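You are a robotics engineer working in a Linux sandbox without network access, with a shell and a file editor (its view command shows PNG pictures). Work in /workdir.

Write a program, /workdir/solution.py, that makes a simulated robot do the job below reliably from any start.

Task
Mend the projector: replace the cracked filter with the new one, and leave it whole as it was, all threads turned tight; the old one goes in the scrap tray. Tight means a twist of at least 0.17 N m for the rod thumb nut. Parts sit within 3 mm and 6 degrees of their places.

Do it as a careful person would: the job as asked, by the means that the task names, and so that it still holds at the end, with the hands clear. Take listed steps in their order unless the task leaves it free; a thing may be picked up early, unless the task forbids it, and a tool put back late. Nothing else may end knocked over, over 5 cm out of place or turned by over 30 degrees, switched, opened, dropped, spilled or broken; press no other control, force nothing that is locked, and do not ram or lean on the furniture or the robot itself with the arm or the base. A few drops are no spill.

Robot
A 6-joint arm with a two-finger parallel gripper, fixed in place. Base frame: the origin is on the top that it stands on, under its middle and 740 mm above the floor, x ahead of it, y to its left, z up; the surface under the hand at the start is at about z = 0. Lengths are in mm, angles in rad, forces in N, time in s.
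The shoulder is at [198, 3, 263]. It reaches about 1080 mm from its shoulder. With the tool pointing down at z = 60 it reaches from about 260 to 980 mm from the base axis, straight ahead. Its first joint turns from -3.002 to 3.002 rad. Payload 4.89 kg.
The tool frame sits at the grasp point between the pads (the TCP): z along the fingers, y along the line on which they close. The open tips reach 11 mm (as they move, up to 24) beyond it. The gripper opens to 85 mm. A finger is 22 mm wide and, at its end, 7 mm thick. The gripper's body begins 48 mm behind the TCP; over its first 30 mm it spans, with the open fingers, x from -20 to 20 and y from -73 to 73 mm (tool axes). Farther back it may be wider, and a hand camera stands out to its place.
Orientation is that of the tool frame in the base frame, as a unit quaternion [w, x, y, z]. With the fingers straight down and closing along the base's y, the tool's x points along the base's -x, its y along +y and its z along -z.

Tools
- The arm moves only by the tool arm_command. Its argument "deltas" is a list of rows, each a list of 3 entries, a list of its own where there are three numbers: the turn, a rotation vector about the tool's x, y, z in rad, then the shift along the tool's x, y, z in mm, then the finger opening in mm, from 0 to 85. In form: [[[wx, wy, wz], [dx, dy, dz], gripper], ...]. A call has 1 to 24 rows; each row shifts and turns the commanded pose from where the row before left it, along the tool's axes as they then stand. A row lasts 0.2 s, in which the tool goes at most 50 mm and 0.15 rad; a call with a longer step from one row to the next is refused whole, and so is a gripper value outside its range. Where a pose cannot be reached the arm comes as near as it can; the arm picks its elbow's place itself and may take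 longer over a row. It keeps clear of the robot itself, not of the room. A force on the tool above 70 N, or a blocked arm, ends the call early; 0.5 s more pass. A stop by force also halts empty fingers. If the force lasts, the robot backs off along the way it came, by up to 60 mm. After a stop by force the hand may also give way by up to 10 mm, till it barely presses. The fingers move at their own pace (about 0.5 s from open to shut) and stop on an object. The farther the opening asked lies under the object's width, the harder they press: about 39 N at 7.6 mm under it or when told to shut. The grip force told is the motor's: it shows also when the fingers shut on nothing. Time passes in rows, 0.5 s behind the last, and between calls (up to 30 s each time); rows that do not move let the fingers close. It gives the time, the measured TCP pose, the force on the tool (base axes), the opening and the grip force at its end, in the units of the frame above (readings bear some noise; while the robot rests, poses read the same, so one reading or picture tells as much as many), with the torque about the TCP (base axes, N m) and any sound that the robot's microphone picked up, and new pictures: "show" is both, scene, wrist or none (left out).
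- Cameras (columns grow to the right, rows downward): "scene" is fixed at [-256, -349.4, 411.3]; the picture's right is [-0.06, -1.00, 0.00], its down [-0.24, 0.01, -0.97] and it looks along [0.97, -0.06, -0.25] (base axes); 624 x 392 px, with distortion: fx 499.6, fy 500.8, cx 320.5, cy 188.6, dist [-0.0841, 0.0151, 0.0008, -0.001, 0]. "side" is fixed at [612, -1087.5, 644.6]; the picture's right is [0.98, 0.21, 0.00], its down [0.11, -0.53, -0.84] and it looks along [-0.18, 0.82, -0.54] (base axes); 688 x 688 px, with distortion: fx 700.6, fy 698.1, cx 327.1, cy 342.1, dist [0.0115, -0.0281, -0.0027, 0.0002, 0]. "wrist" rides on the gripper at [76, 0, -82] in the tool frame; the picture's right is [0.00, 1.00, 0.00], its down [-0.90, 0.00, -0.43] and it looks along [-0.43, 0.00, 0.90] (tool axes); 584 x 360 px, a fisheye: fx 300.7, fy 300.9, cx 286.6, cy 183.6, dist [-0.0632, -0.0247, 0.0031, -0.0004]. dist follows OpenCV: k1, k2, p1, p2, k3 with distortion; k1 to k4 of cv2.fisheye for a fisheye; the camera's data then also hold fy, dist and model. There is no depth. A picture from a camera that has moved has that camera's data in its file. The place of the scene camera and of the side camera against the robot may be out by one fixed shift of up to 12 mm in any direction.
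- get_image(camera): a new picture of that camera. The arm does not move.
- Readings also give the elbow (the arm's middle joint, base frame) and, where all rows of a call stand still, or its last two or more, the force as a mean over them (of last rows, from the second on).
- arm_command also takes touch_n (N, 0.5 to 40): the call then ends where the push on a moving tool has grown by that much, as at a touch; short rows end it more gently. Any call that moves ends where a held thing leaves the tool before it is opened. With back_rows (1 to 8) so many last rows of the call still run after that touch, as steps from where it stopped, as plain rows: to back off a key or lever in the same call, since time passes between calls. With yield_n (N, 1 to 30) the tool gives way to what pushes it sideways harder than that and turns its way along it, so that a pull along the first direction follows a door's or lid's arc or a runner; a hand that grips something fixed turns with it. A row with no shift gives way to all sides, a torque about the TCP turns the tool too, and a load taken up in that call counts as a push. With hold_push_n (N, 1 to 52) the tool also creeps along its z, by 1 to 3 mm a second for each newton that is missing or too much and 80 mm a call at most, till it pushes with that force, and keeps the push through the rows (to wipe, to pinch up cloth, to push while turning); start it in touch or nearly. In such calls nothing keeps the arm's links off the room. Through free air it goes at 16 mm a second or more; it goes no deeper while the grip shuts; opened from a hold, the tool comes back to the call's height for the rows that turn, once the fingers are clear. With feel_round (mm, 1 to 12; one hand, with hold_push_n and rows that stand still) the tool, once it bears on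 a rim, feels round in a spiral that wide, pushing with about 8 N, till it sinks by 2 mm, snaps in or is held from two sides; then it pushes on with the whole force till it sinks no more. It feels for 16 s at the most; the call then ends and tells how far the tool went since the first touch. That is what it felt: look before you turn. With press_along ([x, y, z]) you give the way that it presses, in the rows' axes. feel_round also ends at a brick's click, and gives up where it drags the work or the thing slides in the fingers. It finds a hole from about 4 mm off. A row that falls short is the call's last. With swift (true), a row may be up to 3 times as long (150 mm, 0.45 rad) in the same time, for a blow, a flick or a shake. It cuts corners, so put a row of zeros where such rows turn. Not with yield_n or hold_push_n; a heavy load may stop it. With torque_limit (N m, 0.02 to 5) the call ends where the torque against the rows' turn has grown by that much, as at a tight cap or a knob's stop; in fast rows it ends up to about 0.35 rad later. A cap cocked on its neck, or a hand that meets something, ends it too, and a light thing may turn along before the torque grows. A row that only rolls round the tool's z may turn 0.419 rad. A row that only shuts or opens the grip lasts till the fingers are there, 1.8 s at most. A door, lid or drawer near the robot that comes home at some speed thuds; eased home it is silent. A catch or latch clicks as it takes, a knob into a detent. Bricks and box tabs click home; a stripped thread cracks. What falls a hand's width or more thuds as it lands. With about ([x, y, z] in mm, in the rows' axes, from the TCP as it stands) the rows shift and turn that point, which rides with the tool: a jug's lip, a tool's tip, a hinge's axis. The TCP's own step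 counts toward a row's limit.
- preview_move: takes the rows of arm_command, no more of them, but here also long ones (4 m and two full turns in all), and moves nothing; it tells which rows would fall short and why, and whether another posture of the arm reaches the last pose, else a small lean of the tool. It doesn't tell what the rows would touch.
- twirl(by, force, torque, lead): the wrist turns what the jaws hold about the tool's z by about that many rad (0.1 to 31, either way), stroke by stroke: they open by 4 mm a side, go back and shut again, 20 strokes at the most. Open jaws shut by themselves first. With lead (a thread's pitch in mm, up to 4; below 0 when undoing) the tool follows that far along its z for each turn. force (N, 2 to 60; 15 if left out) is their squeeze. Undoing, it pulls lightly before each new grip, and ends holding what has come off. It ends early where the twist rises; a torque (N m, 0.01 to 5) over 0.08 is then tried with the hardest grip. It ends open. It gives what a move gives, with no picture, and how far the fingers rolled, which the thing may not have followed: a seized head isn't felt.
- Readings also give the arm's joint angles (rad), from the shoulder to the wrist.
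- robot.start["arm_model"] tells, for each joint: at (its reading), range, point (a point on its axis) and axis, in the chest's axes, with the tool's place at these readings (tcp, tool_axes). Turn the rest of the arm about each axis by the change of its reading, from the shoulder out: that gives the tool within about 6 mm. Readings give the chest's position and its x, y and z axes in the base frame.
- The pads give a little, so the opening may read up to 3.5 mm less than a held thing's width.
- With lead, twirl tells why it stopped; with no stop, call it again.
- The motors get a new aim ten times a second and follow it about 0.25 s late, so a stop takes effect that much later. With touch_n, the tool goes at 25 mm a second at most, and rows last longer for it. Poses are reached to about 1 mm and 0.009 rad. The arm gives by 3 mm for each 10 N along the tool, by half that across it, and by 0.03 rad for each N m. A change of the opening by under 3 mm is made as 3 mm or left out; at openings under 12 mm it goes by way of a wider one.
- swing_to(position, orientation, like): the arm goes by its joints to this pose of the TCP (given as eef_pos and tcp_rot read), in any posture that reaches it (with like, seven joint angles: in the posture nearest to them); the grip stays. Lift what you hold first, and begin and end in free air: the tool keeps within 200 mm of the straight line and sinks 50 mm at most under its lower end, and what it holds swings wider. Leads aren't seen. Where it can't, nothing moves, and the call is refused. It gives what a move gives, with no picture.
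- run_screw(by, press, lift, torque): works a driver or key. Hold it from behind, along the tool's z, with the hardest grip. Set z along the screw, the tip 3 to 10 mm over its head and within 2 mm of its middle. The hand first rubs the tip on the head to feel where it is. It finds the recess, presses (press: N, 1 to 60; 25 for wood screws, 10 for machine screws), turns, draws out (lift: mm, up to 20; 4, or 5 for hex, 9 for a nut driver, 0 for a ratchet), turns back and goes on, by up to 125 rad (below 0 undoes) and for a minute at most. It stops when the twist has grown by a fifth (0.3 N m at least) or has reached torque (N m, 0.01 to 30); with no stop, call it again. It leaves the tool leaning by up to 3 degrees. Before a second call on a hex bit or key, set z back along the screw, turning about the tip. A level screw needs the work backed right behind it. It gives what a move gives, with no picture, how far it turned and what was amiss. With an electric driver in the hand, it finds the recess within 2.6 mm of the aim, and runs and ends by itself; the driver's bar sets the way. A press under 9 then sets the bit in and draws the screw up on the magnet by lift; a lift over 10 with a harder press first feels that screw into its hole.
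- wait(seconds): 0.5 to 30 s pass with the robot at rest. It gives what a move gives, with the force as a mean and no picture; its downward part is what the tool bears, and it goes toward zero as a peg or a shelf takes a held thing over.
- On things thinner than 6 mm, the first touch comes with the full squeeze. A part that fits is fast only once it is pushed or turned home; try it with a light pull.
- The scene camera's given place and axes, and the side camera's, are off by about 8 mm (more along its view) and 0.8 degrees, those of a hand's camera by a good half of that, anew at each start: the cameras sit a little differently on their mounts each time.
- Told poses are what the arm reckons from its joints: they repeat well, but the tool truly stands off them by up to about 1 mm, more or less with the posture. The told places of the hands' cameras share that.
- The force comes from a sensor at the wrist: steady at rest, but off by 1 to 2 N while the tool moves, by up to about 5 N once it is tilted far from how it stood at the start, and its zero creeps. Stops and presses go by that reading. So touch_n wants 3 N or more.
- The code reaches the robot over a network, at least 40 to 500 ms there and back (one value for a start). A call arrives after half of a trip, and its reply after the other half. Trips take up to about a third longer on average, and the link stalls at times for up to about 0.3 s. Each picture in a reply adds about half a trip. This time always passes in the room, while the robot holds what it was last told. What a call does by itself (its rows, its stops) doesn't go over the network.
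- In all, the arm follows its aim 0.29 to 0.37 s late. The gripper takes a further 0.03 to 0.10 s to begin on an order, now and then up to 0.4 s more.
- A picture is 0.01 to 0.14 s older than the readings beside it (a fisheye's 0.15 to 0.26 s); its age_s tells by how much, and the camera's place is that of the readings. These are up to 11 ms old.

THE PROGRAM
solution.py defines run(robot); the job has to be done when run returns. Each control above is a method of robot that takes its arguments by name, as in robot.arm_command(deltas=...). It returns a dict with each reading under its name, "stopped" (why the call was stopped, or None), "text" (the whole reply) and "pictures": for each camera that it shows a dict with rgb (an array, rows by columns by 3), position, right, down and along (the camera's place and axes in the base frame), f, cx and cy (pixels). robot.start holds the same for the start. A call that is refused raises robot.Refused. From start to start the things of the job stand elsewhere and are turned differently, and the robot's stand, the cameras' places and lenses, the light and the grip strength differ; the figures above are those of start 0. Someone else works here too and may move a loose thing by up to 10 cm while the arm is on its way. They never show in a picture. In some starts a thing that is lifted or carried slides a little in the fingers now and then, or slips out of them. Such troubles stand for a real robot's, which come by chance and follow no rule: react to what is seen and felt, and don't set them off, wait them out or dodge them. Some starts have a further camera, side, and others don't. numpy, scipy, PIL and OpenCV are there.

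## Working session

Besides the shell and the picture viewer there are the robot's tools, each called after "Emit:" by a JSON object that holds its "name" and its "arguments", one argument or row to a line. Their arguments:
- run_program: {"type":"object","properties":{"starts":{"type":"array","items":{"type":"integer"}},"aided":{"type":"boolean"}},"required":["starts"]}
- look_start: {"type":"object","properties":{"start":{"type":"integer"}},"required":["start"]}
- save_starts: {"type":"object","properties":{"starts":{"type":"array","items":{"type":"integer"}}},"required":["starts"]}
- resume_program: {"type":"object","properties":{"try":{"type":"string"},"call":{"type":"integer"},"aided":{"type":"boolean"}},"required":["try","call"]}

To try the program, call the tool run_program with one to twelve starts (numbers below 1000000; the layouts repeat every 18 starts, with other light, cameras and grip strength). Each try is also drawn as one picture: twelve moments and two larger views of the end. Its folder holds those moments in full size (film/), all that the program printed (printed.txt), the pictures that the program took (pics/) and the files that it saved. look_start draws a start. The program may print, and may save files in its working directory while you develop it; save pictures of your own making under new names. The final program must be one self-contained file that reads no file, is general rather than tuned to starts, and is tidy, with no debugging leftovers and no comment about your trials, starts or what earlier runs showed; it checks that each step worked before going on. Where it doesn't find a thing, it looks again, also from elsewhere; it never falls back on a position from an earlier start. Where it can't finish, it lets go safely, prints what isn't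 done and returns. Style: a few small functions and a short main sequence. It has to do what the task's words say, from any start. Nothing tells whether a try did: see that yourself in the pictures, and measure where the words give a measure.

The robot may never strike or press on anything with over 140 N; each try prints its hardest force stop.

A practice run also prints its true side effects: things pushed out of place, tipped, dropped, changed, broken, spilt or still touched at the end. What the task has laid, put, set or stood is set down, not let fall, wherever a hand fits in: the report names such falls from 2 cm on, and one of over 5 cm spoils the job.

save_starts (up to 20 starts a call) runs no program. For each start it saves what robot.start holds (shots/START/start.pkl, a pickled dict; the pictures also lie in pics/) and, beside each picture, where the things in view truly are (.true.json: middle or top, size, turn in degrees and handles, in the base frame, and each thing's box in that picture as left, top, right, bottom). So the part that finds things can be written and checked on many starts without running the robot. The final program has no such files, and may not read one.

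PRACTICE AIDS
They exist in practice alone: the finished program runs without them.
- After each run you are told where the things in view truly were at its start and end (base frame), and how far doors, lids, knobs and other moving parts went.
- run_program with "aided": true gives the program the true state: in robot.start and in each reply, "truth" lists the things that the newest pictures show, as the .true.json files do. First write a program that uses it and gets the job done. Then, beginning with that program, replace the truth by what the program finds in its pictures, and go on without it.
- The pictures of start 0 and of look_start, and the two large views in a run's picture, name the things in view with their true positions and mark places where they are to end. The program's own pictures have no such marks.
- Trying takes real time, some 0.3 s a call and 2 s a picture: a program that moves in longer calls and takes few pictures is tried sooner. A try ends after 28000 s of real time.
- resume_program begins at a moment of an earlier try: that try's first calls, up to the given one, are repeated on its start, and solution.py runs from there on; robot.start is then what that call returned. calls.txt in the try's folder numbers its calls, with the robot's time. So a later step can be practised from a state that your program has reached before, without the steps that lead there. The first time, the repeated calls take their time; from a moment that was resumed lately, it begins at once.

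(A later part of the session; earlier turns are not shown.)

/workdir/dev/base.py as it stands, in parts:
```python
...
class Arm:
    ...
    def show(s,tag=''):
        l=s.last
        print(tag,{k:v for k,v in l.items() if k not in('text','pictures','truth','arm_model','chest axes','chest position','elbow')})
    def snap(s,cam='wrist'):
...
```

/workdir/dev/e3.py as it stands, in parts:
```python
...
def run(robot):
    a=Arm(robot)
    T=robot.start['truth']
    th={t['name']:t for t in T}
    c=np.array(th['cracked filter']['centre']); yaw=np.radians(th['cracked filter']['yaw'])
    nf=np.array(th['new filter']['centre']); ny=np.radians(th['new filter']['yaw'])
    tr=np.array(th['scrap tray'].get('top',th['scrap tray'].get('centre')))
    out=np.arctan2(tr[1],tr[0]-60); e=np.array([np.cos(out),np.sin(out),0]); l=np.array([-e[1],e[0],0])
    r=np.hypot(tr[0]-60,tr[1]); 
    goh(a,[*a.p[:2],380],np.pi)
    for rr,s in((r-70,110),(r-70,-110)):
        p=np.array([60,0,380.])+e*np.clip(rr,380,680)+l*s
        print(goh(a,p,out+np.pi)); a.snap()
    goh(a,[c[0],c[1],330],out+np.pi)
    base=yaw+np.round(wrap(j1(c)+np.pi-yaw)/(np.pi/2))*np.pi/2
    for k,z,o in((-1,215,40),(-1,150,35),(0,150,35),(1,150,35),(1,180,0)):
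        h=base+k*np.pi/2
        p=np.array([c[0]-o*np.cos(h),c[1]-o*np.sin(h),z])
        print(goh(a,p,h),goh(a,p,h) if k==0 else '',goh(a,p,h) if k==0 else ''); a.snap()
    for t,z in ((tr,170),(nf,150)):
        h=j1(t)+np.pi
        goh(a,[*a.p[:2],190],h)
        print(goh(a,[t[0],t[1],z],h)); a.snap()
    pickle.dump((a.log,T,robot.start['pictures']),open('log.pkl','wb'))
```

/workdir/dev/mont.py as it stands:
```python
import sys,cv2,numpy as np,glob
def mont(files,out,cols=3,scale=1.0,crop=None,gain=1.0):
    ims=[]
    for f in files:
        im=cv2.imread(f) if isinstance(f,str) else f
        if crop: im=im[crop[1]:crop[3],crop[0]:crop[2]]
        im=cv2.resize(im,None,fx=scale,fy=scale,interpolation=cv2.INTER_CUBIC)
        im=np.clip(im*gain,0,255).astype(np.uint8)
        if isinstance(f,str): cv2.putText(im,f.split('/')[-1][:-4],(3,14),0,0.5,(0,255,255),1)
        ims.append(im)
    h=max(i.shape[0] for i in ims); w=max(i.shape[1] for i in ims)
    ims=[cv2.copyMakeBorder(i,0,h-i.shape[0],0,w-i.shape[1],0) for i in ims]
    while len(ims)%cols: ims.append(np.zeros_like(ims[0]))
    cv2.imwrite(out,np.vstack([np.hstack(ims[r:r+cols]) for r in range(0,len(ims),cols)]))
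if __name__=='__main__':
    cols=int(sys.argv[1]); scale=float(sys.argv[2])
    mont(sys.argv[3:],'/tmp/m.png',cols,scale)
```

View /tmp/m.png

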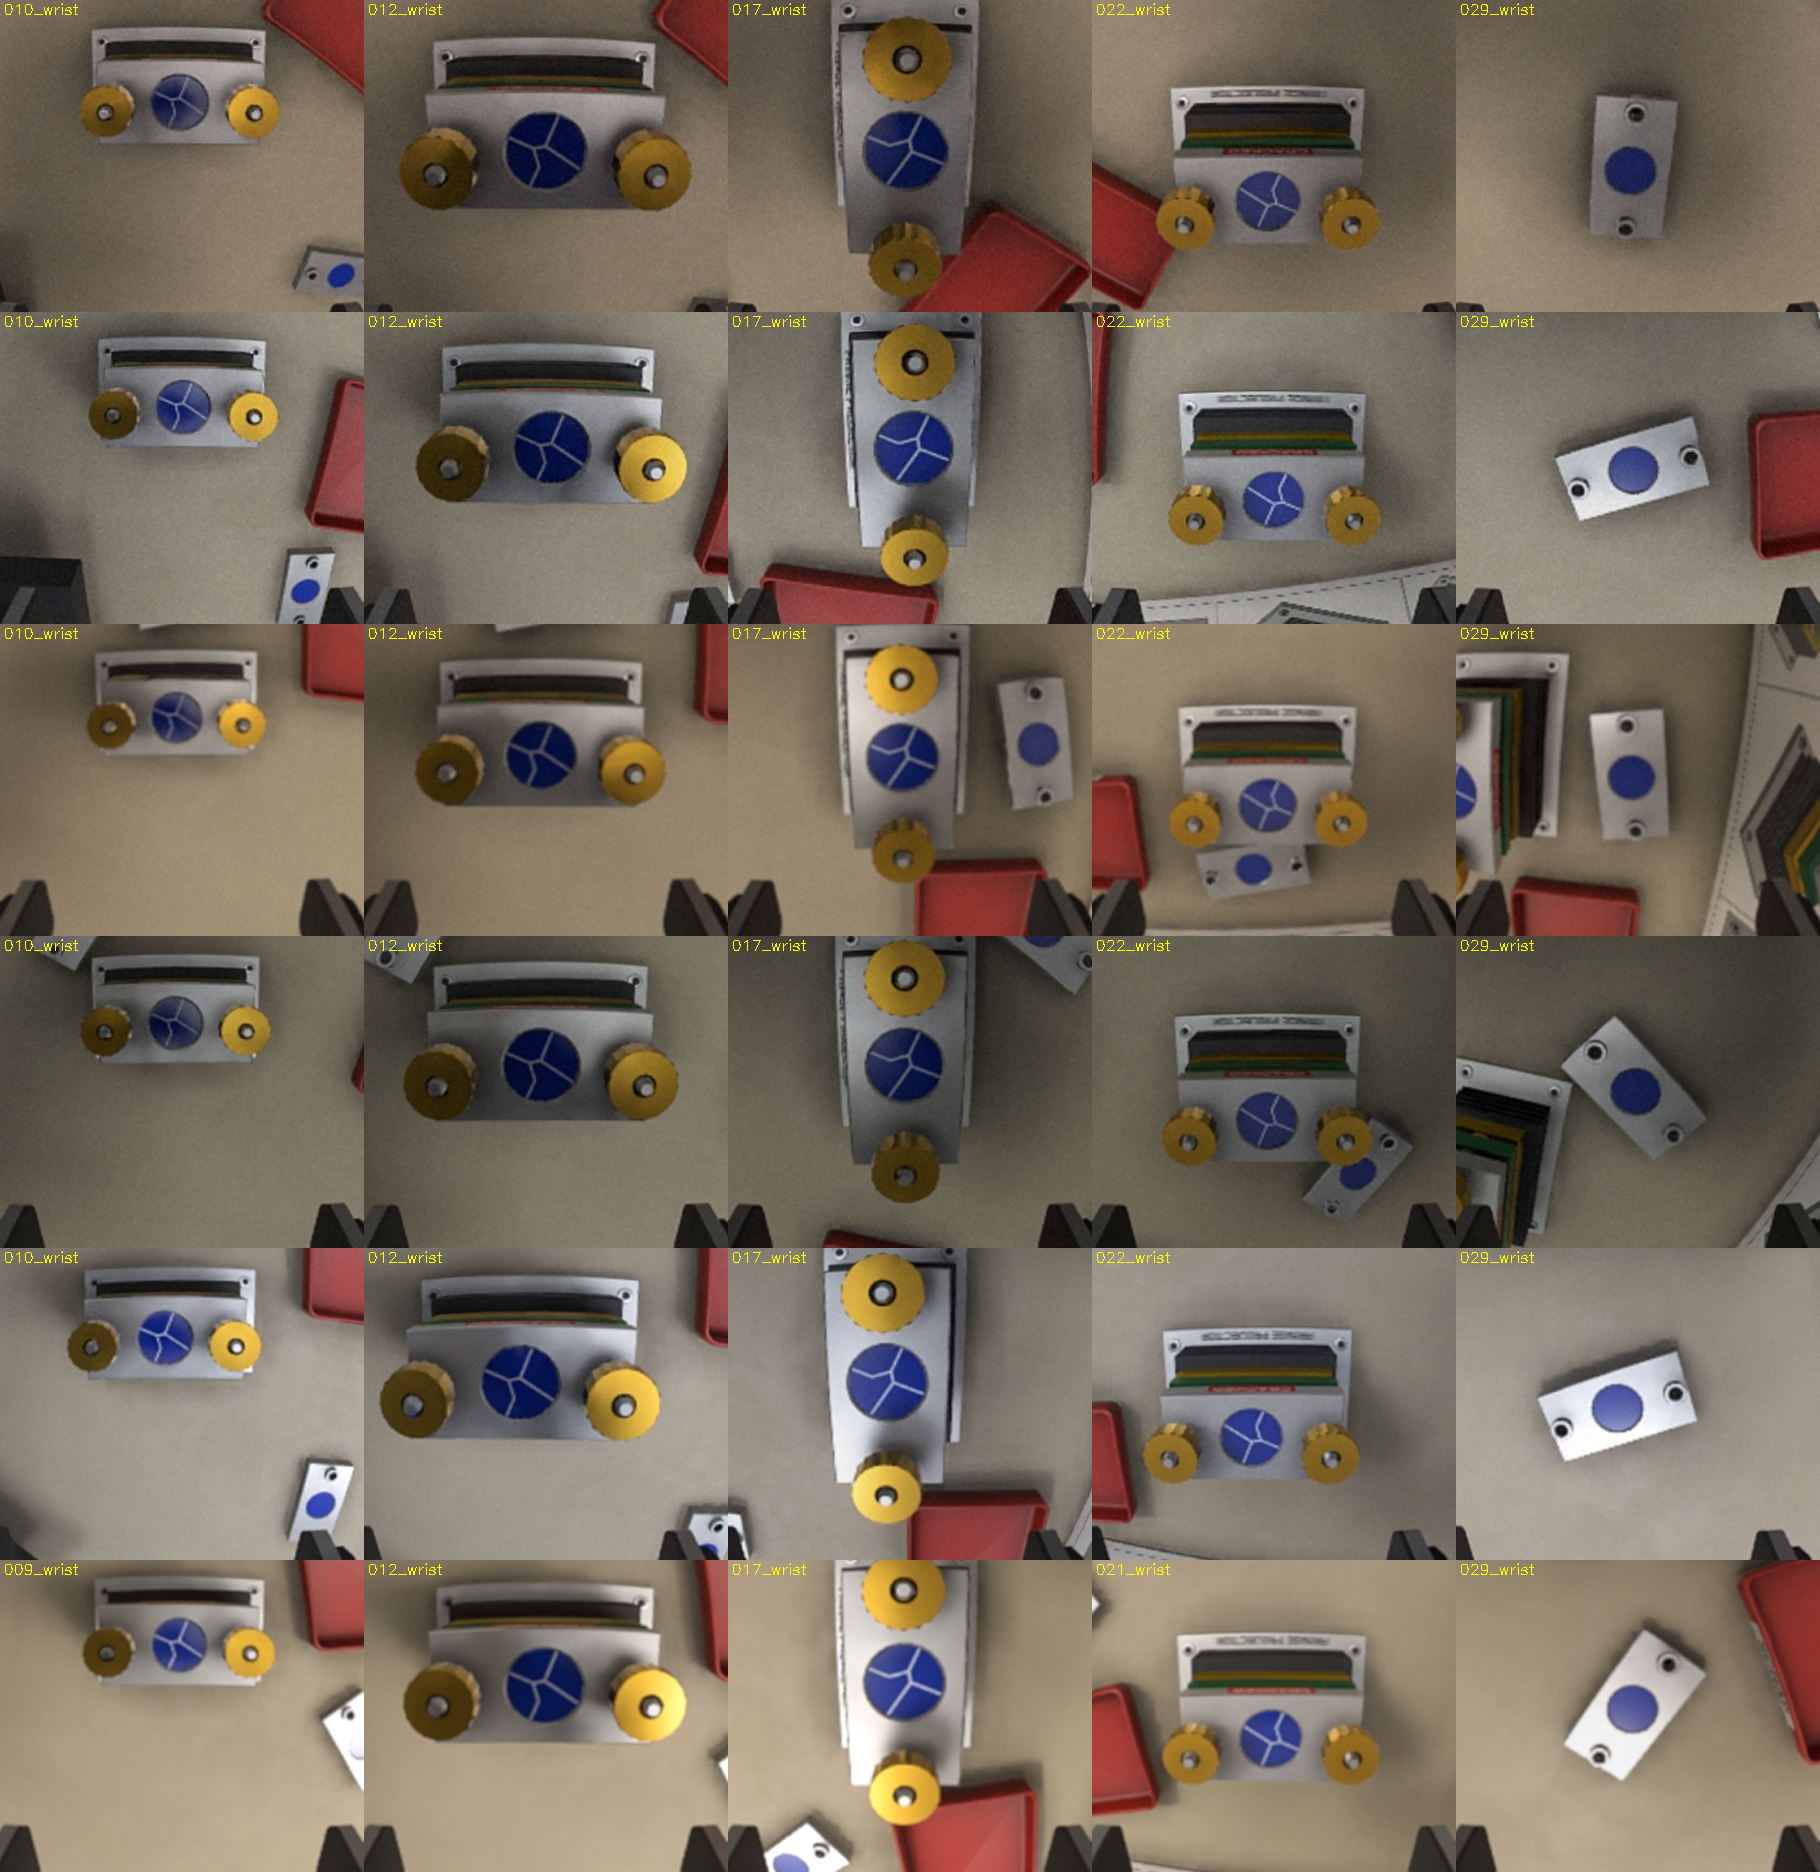

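```bash
cd /workdir; cat > dev/vis0.py <<'E'
import numpy as np, cv2, pickle, glob, sys
from scipy.spatial.transform import Rotation as Rot
from scipy.optimize import least_squares
from scipy import ndimage as ndi
class View:
    def __init__(s,pic,mount=None):
        s.pic=pic; s.rgb=pic['rgb'].astype(np.float32)
        s.mount=np.zeros(6) if mount is None else mount
        s.axes=np.array([pic['right'],pic['down'],pic['along']],float); s.origin=np.array(pic['position'],float)
    def project(s,P,mount=None):
        m=s.mount if mount is None else mount
        Q=((P-s.origin)@s.axes.T-m[:3])@Rot.from_rotvec(m[3:6]).as_matrix()
        k=s.pic['dist']; r=np.hypot(Q[...,0],Q[...,1])+1e-9
        if s.pic['model']=='fisheye':
            t=np.arctan2(r,Q[...,2]); g=t*(1+k[0]*t**2+k[1]*t**4+k[2]*t**6+k[3]*t**8)/r
            ok=t<1.15
        else:
            t=r/np.maximum(Q[...,2],1e-6); g=t*(1+k[0]*t**2+k[1]*t**4)/r; ok=t<1.0
        px=np.stack([s.pic['cx']+s.pic['f']*g*Q[...,0],s.pic['cy']+s.pic['fy']*g*Q[...,1]],-1)
        return np.where(ok[...,None],px,-99.)
    def sample(s,P,img=None):
        px=s.project(P).astype(np.float32)
        return cv2.remap(s.rgb if img is None else img,px[...,0],px[...,1],cv2.INTER_LINEAR)
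def ring(c,r,n=48,inward=False):
    a=np.arange(n)*2*np.pi/n; N=np.stack([np.cos(a),np.sin(a),0*a],1)
    return np.asarray(c)+r*N,(-N if inward else N)
def edges(v,img,P,N,reach):
    s=np.arange(-reach,reach+.01,0.2)
    prof=v.sample(P[:,None]+N[:,None]*s[None,:,None],img)
    g=-ndi.gaussian_filter1d(prof,2,axis=1,order=1,mode='nearest')
    k=np.clip(g.argmax(1),1,len(s)-2); i=np.arange(len(P))
    a,b,c=g[i,k-1],g[i,k],g[i,k+1]
    ok=(b>=a)&(b>=c)&(b>0.25*np.percentile(b,75))&(b>0)
    off=s[k]+0.2*0.5*(a-c)/np.minimum(a-2*b+c,-1e-9)
    q=v.project(P+N*off[:,None]); t=v.project(P+N*off[:,None]+np.cross([0,0,.1],N))-q
    n=np.stack([t[:,1],-t[:,0]],1); n/=np.linalg.norm(n,axis=1)[:,None]+1e-9
    h,w=img.shape; ok&=(q>4).all(1)&(q<[w-5,h-5]).all(1)
    return q,n,ok
E
cat > dev/t1.py <<'E'
from vis0 import *
names='x y yaw  mx my mz rx ry rz  half rn rh rd zd zb rb'.split()
for d in sorted(glob.glob('runs/004_start*')):
    L,T,_=pickle.load(open(d+'/log.pkl','rb'))
    th={t['name']:t for t in T}; c=th['cracked filter']['centre']; yaw=np.radians(th['cracked filter']['yaw'])
    V=[View(l[1]) for l in L[2:7]]
    tab=np.median(V[0].rgb[60:240,120:460].reshape(-1,3),0)
    Y=[cv2.GaussianBlur((v.rgb/tab)@np.float32([.5,.5,-1]),(0,0),0.6).astype(np.float32) for v in V]
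    def model(p,v):
        u=np.array([np.cos(p[2]),np.sin(p[2]),0]); o=np.array([p[0],p[1],0]); out=[]
        out.append((*ring(o+[0,0,p[13]],p[12]),-1,None))
        for sg in(-1,1):
            n=o+sg*p[9]*u
            out.append((*ring(n+[0,0,109],p[10]),1,-1))
            out.append((*ring(n+[0,0,109],p[11],24,True),1,None))
            out.append((*ring(n+[0,0,p[14]],p[15]),1,1))
        return out
    p=np.array([c[0],c[1],yaw,0,0,0,0,0,0,34,12,3.8,13,88,97,12.3]); p0=p.copy()
    sig=np.array([50,50,1,4,4,4,.008,.008,.008,1,1,1,1,2,3,1]); sig0=sig.copy(); sig0[9:]=.01
    for reach in (8,6,4,2.4,1.6,1.6,1.6):
        obs=[]
        for v,y in zip(V,Y):
            v.mount=p[3:9]; o=[]
            for P,N,sg,side in model(p,v):
                q,n,ok=edges(v,y*sg,P,N,reach)
                to=v.origin-P; to/=np.linalg.norm(to,axis=1)[:,None]
                if side: ok&=(N*to).sum(1)*side>(0.05 if side>0 else -0.02)
                if reach>3 and len(P)==24: ok[:]=False
                o.append((q,n,ok))
            obs.append(o)
        def res(p,split=False):
            r=[[((v.project(m[0],p[3:9])-q)*n).sum(1)[ok] for m,(q,n,ok) in zip(model(p,v),o)] for v,o in zip(V,obs)]
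            if split: return r
            return np.concatenate([x for y in r for x in y]+[(p-p0)/(sig if reach<2 else sig0)])
        p=least_squares(res,p,loss='soft_l1' if reach>3 else 'cauchy',f_scale=0.2*reach,x_scale=sig).x
    r=res(p,True)
    print(d[-7:],np.round(p[:2]-c[:2],2),np.round(np.degrees(p[2]-yaw),2),np.round(p[3:6],1),np.round(p[6:9]*1e3,1),np.round(p[9:],2),np.round([np.median(np.abs(np.concatenate(x))) for x in r],2))
E
PYTHONPATH=dev python3 dev/t1.py
```

```text
Traceback (most recent call last):
  File "/workdir/dev/t1.py", line 1, in <module>
    from vis0 import *
  File "/workdir/dev/vis0.py", line 1, in <module>
    import numpy as np, cv2, pickle, glob, sys
ModuleNotFoundError: No module named 'cv2'
```

```bash
cd /workdir; echo $PYTHONPATH; time python3 dev/t1.py
```

```text
_start0 [-0.07 -0.1 ] -0.39 [ -1.2  -7.7 -14. ] [ 0.4 -7.8 16.3] [34.51 12.12  3.68 13.76 87.05 94.44 10.55] [0.36 0.28 0.29 0.24 0.18]
_start1 [-0.11 -0.38] 0.05 [-0.  -0.9 14.2] [-9.4  8.2 -2. ] [33.98 11.95  3.71 13.6  87.32 95.89 10.98] [0.28 0.29 0.34 0.21 0.18]
start10 [0.43 0.  ] -0.03 [2.2 0.9 1.8] [-6.6  5.9  2.9] [34.07 11.93  3.58 13.59 86.94 95.05 10.68] [0.24 0.38 0.19 0.2  0.17]
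start11 [0.47 1.27] -0.57 [-4.1 -2.3 -1.7] [-15.9  -6.8   2.5] [33.99 11.96  3.59 13.61 87.18 95.57 10.87] [0.27 0.29 0.21 0.19 0.21]
start12 [0.49 0.97] -0.18 [0.3 0.7 5.7] [-4.1  1.7  7.1] [33.99 11.99  3.64 13.58 86.97 95.53 10.88] [0.28 0.25 0.27 0.2  0.18]
start15 [0.02 0.65] 0.33 [ 7.4 -2.9  7.9] [-9.6  3.4 -9.1] [34.46 12.07  3.84 13.84 86.97 95.87 11.23] [0.35 0.27 0.2  0.19 0.19]
start17 [ 1.03 -0.62] -0.27 [3.5 2.2 5.5] [11.3 -4.8  7.7] [34.07 11.99  3.65 13.61 86.88 95.39 10.82] [0.23 0.29 0.2  0.21 0.15]
_start2 [-0.41 -0.76] 0.43 [0.6 2.2 9. ] [-5.5 -4.  -5.7] [34.31 12.02  3.69 13.71 86.99 96.1  11.2 ] [0.25 0.35 0.18 0.19 0.15]
_start3 [0.42 0.34] 0.61 [-1.6 -6.9 13.7] [ 2.3 10.8 -9.7] [34.29 12.08  3.65 13.71 86.89 96.59 11.38] [0.29 0.37 0.35 0.31 0.23]
_start5 [0.35 0.22] -0.46 [-2.7  0.5  2. ] [ 9.2 -3.2  6.7] [34.79 12.26  3.76 14.02 85.94 95.25 11.11] [0.34 0.35 0.21 0.38 0.18]
_start6 [-0.25 -0.03] -0.34 [ 0.6  2.6 -5.6] [-2.2  0.3  8.6] [33.87 11.82  3.55 13.39 87.64 95.02 10.46] [0.28 0.35 0.23 0.22 0.15]
_start7 [0.41 0.1 ] -0.7 [ 1.8  3.5 -6.6] [-3.  -5.6 16.4] [35.   12.3   3.82 14.07 86.19 94.5  11.02] [0.34 0.2  0.23 0.33 0.2 ]
real	0m35.566s
user	1m8.403s
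sys	0m0.189s
```

```bash
cd /workdir; cat > dev/t2.py <<'E'
exec(open('dev/t1.py').read().replace("sorted(glob.glob('runs/004_start*'))","['runs/004_start7','runs/004_start0']").replace("    r=res(p,True)","""    r=res(p,True)
    for v,o in zip(V,obs):
        m=model(p,v); cc=v.project(np.array([p[0],p[1],100.])); S=3.2; x0,y0=int(cc[0])-115,int(cc[1])-85
        M=np.array([[S,0,-x0*S],[0,S,-y0*S]]); im=cv2.warpAffine(np.clip(v.rgb[...,::-1]*1.3,0,255).astype(np.uint8),M,(int(230*S),int(170*S)),flags=cv2.INTER_CUBIC)
        for mm,(q,n,ok) in zip(m,o):
            for a in v.project(mm[0])[ok]: cv2.circle(im,tuple(np.round((a-[x0,y0])*S).astype(int)),1,(0,255,0),-1)
            for a in q[ok]: cv2.circle(im,tuple(np.round((a-[x0,y0])*S).astype(int)),1,(0,0,255),-1)
        IM.append(im)
""").replace("names=","IM=[];names="))
from mont import mont
mont([IM[i] for i in (1,2,3,6,7,8)],'/tmp/m.png',3,0.85)
E
OMP_NUM_THREADS=1 python3 dev/t2.py
```

```text
_start7 [0.41 0.1 ] -0.7 [ 1.8  3.5 -6.6] [-3.  -5.6 16.4] [35.   12.3   3.82 14.07 86.19 94.5  11.02] [0.34 0.2  0.23 0.33 0.2 ]
_start0 [-0.07 -0.1 ] -0.39 [ -1.2  -7.7 -14. ] [ 0.4 -7.8 16.3] [34.51 12.12  3.68 13.76 87.05 94.44 10.55] [0.36 0.28 0.29 0.24 0.18]
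```

View /tmp/m.png

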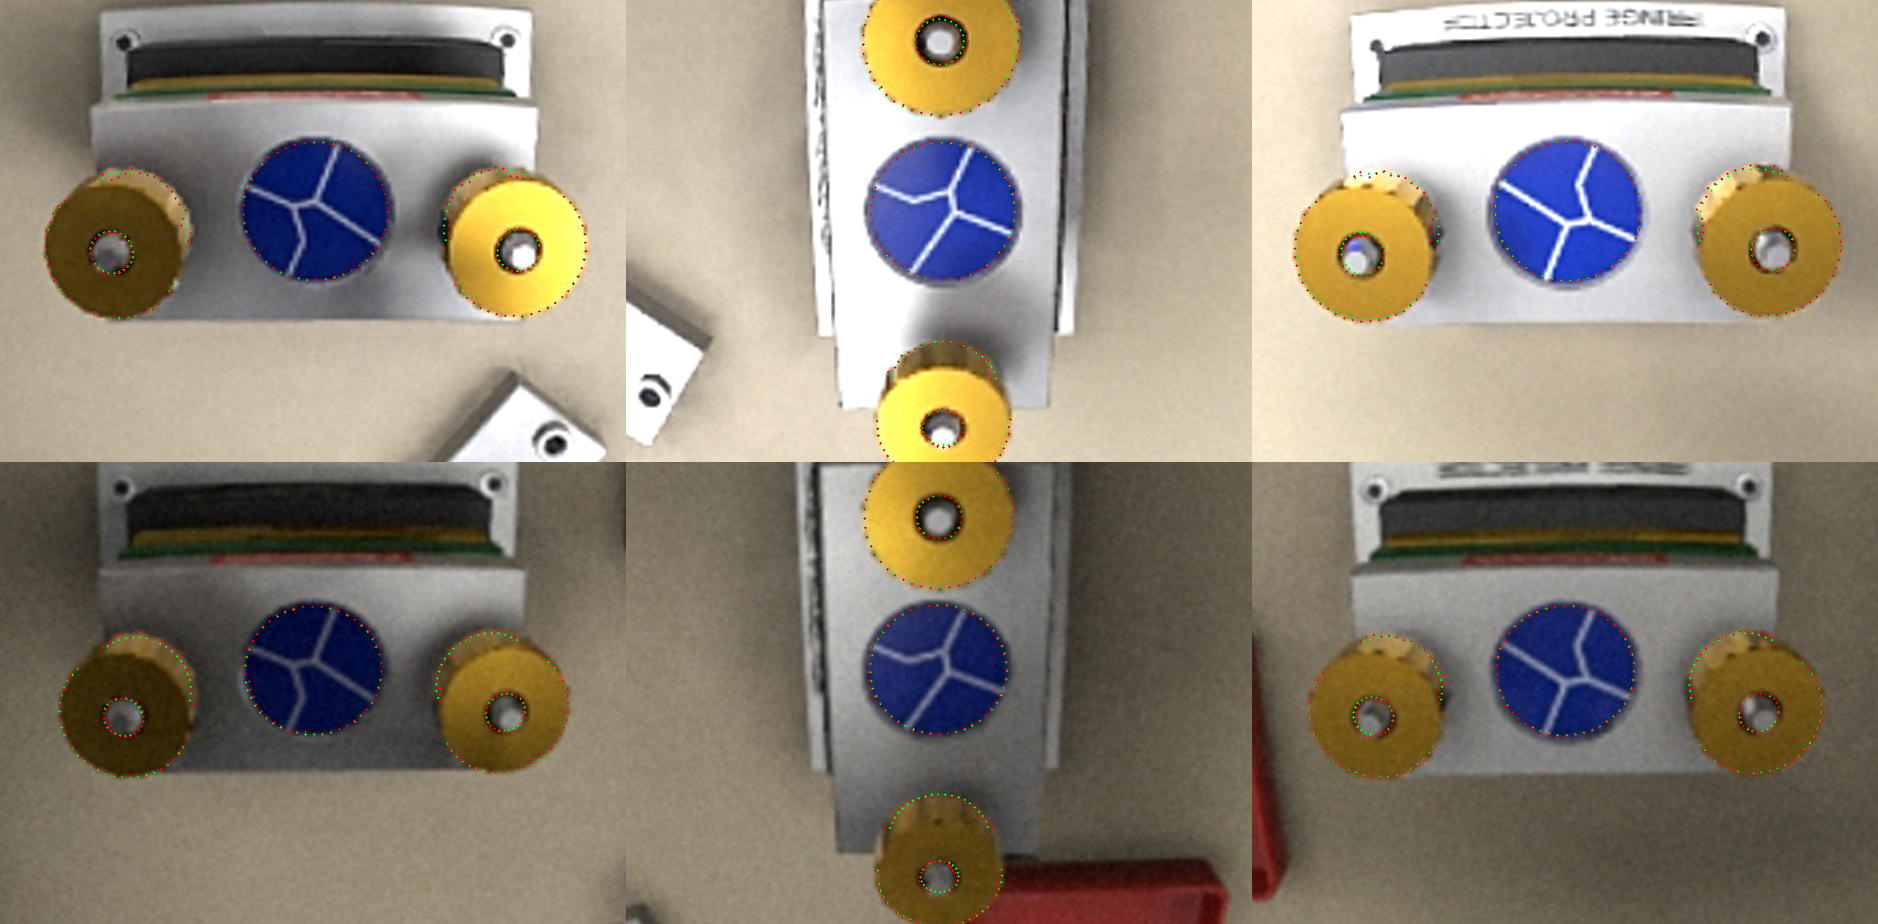

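```bash
cd /workdir; cat > dev/t3.py <<'E'
from vis0 import *
from mont import mont
def table_colour(v):
    im=cv2.blur(v.rgb,(9,9))[10:230,100:480].reshape(-1,3)+1
    y=np.log((im[:,0]+im[:,1])/2/im[:,2]); r=np.log(im[:,0]/im[:,1])
    keep=(y>0.03)&(y<0.5)&(abs(r)<0.3)&(im.sum(1)>120)
    keep&=y>np.percentile(y[keep],50)
    return np.median(im[keep],0)
def bare(v,tab):
    L=np.log(cv2.GaussianBlur(v.rgb,(0,0),1.5)+8)-np.log(tab+8)
    y=(L[...,0]+L[...,1])/2-L[...,2]; r=L[...,0]-L[...,1]; lum=L.mean(2).astype(np.float32)
    g=cv2.morphologyEx(lum,cv2.MORPH_GRADIENT,np.ones((3,3)))
    m=(abs(y)<0.075)&(abs(r)<0.07)&(g<0.06)&(lum>-0.8)
    m=cv2.morphologyEx(m.astype(np.uint8),cv2.MORPH_OPEN,np.ones((5,5),np.uint8))
    n,lab,st,_=cv2.connectedComponentsWithStats(m,connectivity=4)
    st[0,4]=0
    return m>0, lab==st[:,4].argmax(), y
IM=[]
for d in sorted(glob.glob('runs/004_start*')):
    L,T,_=pickle.load(open(d+'/log.pkl','rb'))
    tab=table_colour(View(L[0][1])); print(d,tab)
    for k in (0,8):
        v=View(L[k][1]); m,big,y=bare(v,tab)
        im=v.rgb[...,::-1].copy(); im[m]=im[m]*[1,.5,1.6]; im[big]=v.rgb[...,::-1][big]*[.6,1.4,.6]
        IM.append(im)
mont(IM,'/tmp/m.png',4,0.75)
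E
OMP_NUM_THREADS=1 python3 dev/t3.py
```

```text
runs/004_start0 [111.14815 102.74074  86.1358 ]
runs/004_start1 [124.111115 115.25308   99.87654 ]
runs/004_start10 [146.51852 135.19753 115.34568]
runs/004_start11 [169.5679   154.71605  127.395065]
runs/004_start12 [105.40741   99.333336  84.46914 ]
runs/004_start15 [139.67902 133.16049 121.50617]
runs/004_start17 [127.38271  118.02469   96.234566]
runs/004_start2 [160.48148  145.67902  122.888885]
runs/004_start3 [131.69136 116.71605  98.5    ]
runs/004_start5 [137.54321 129.7037  115.54321]
runs/004_start6 [157.45679  140.61728  114.641975]
runs/004_start7 [156.93828 147.2716  130.40741]
```

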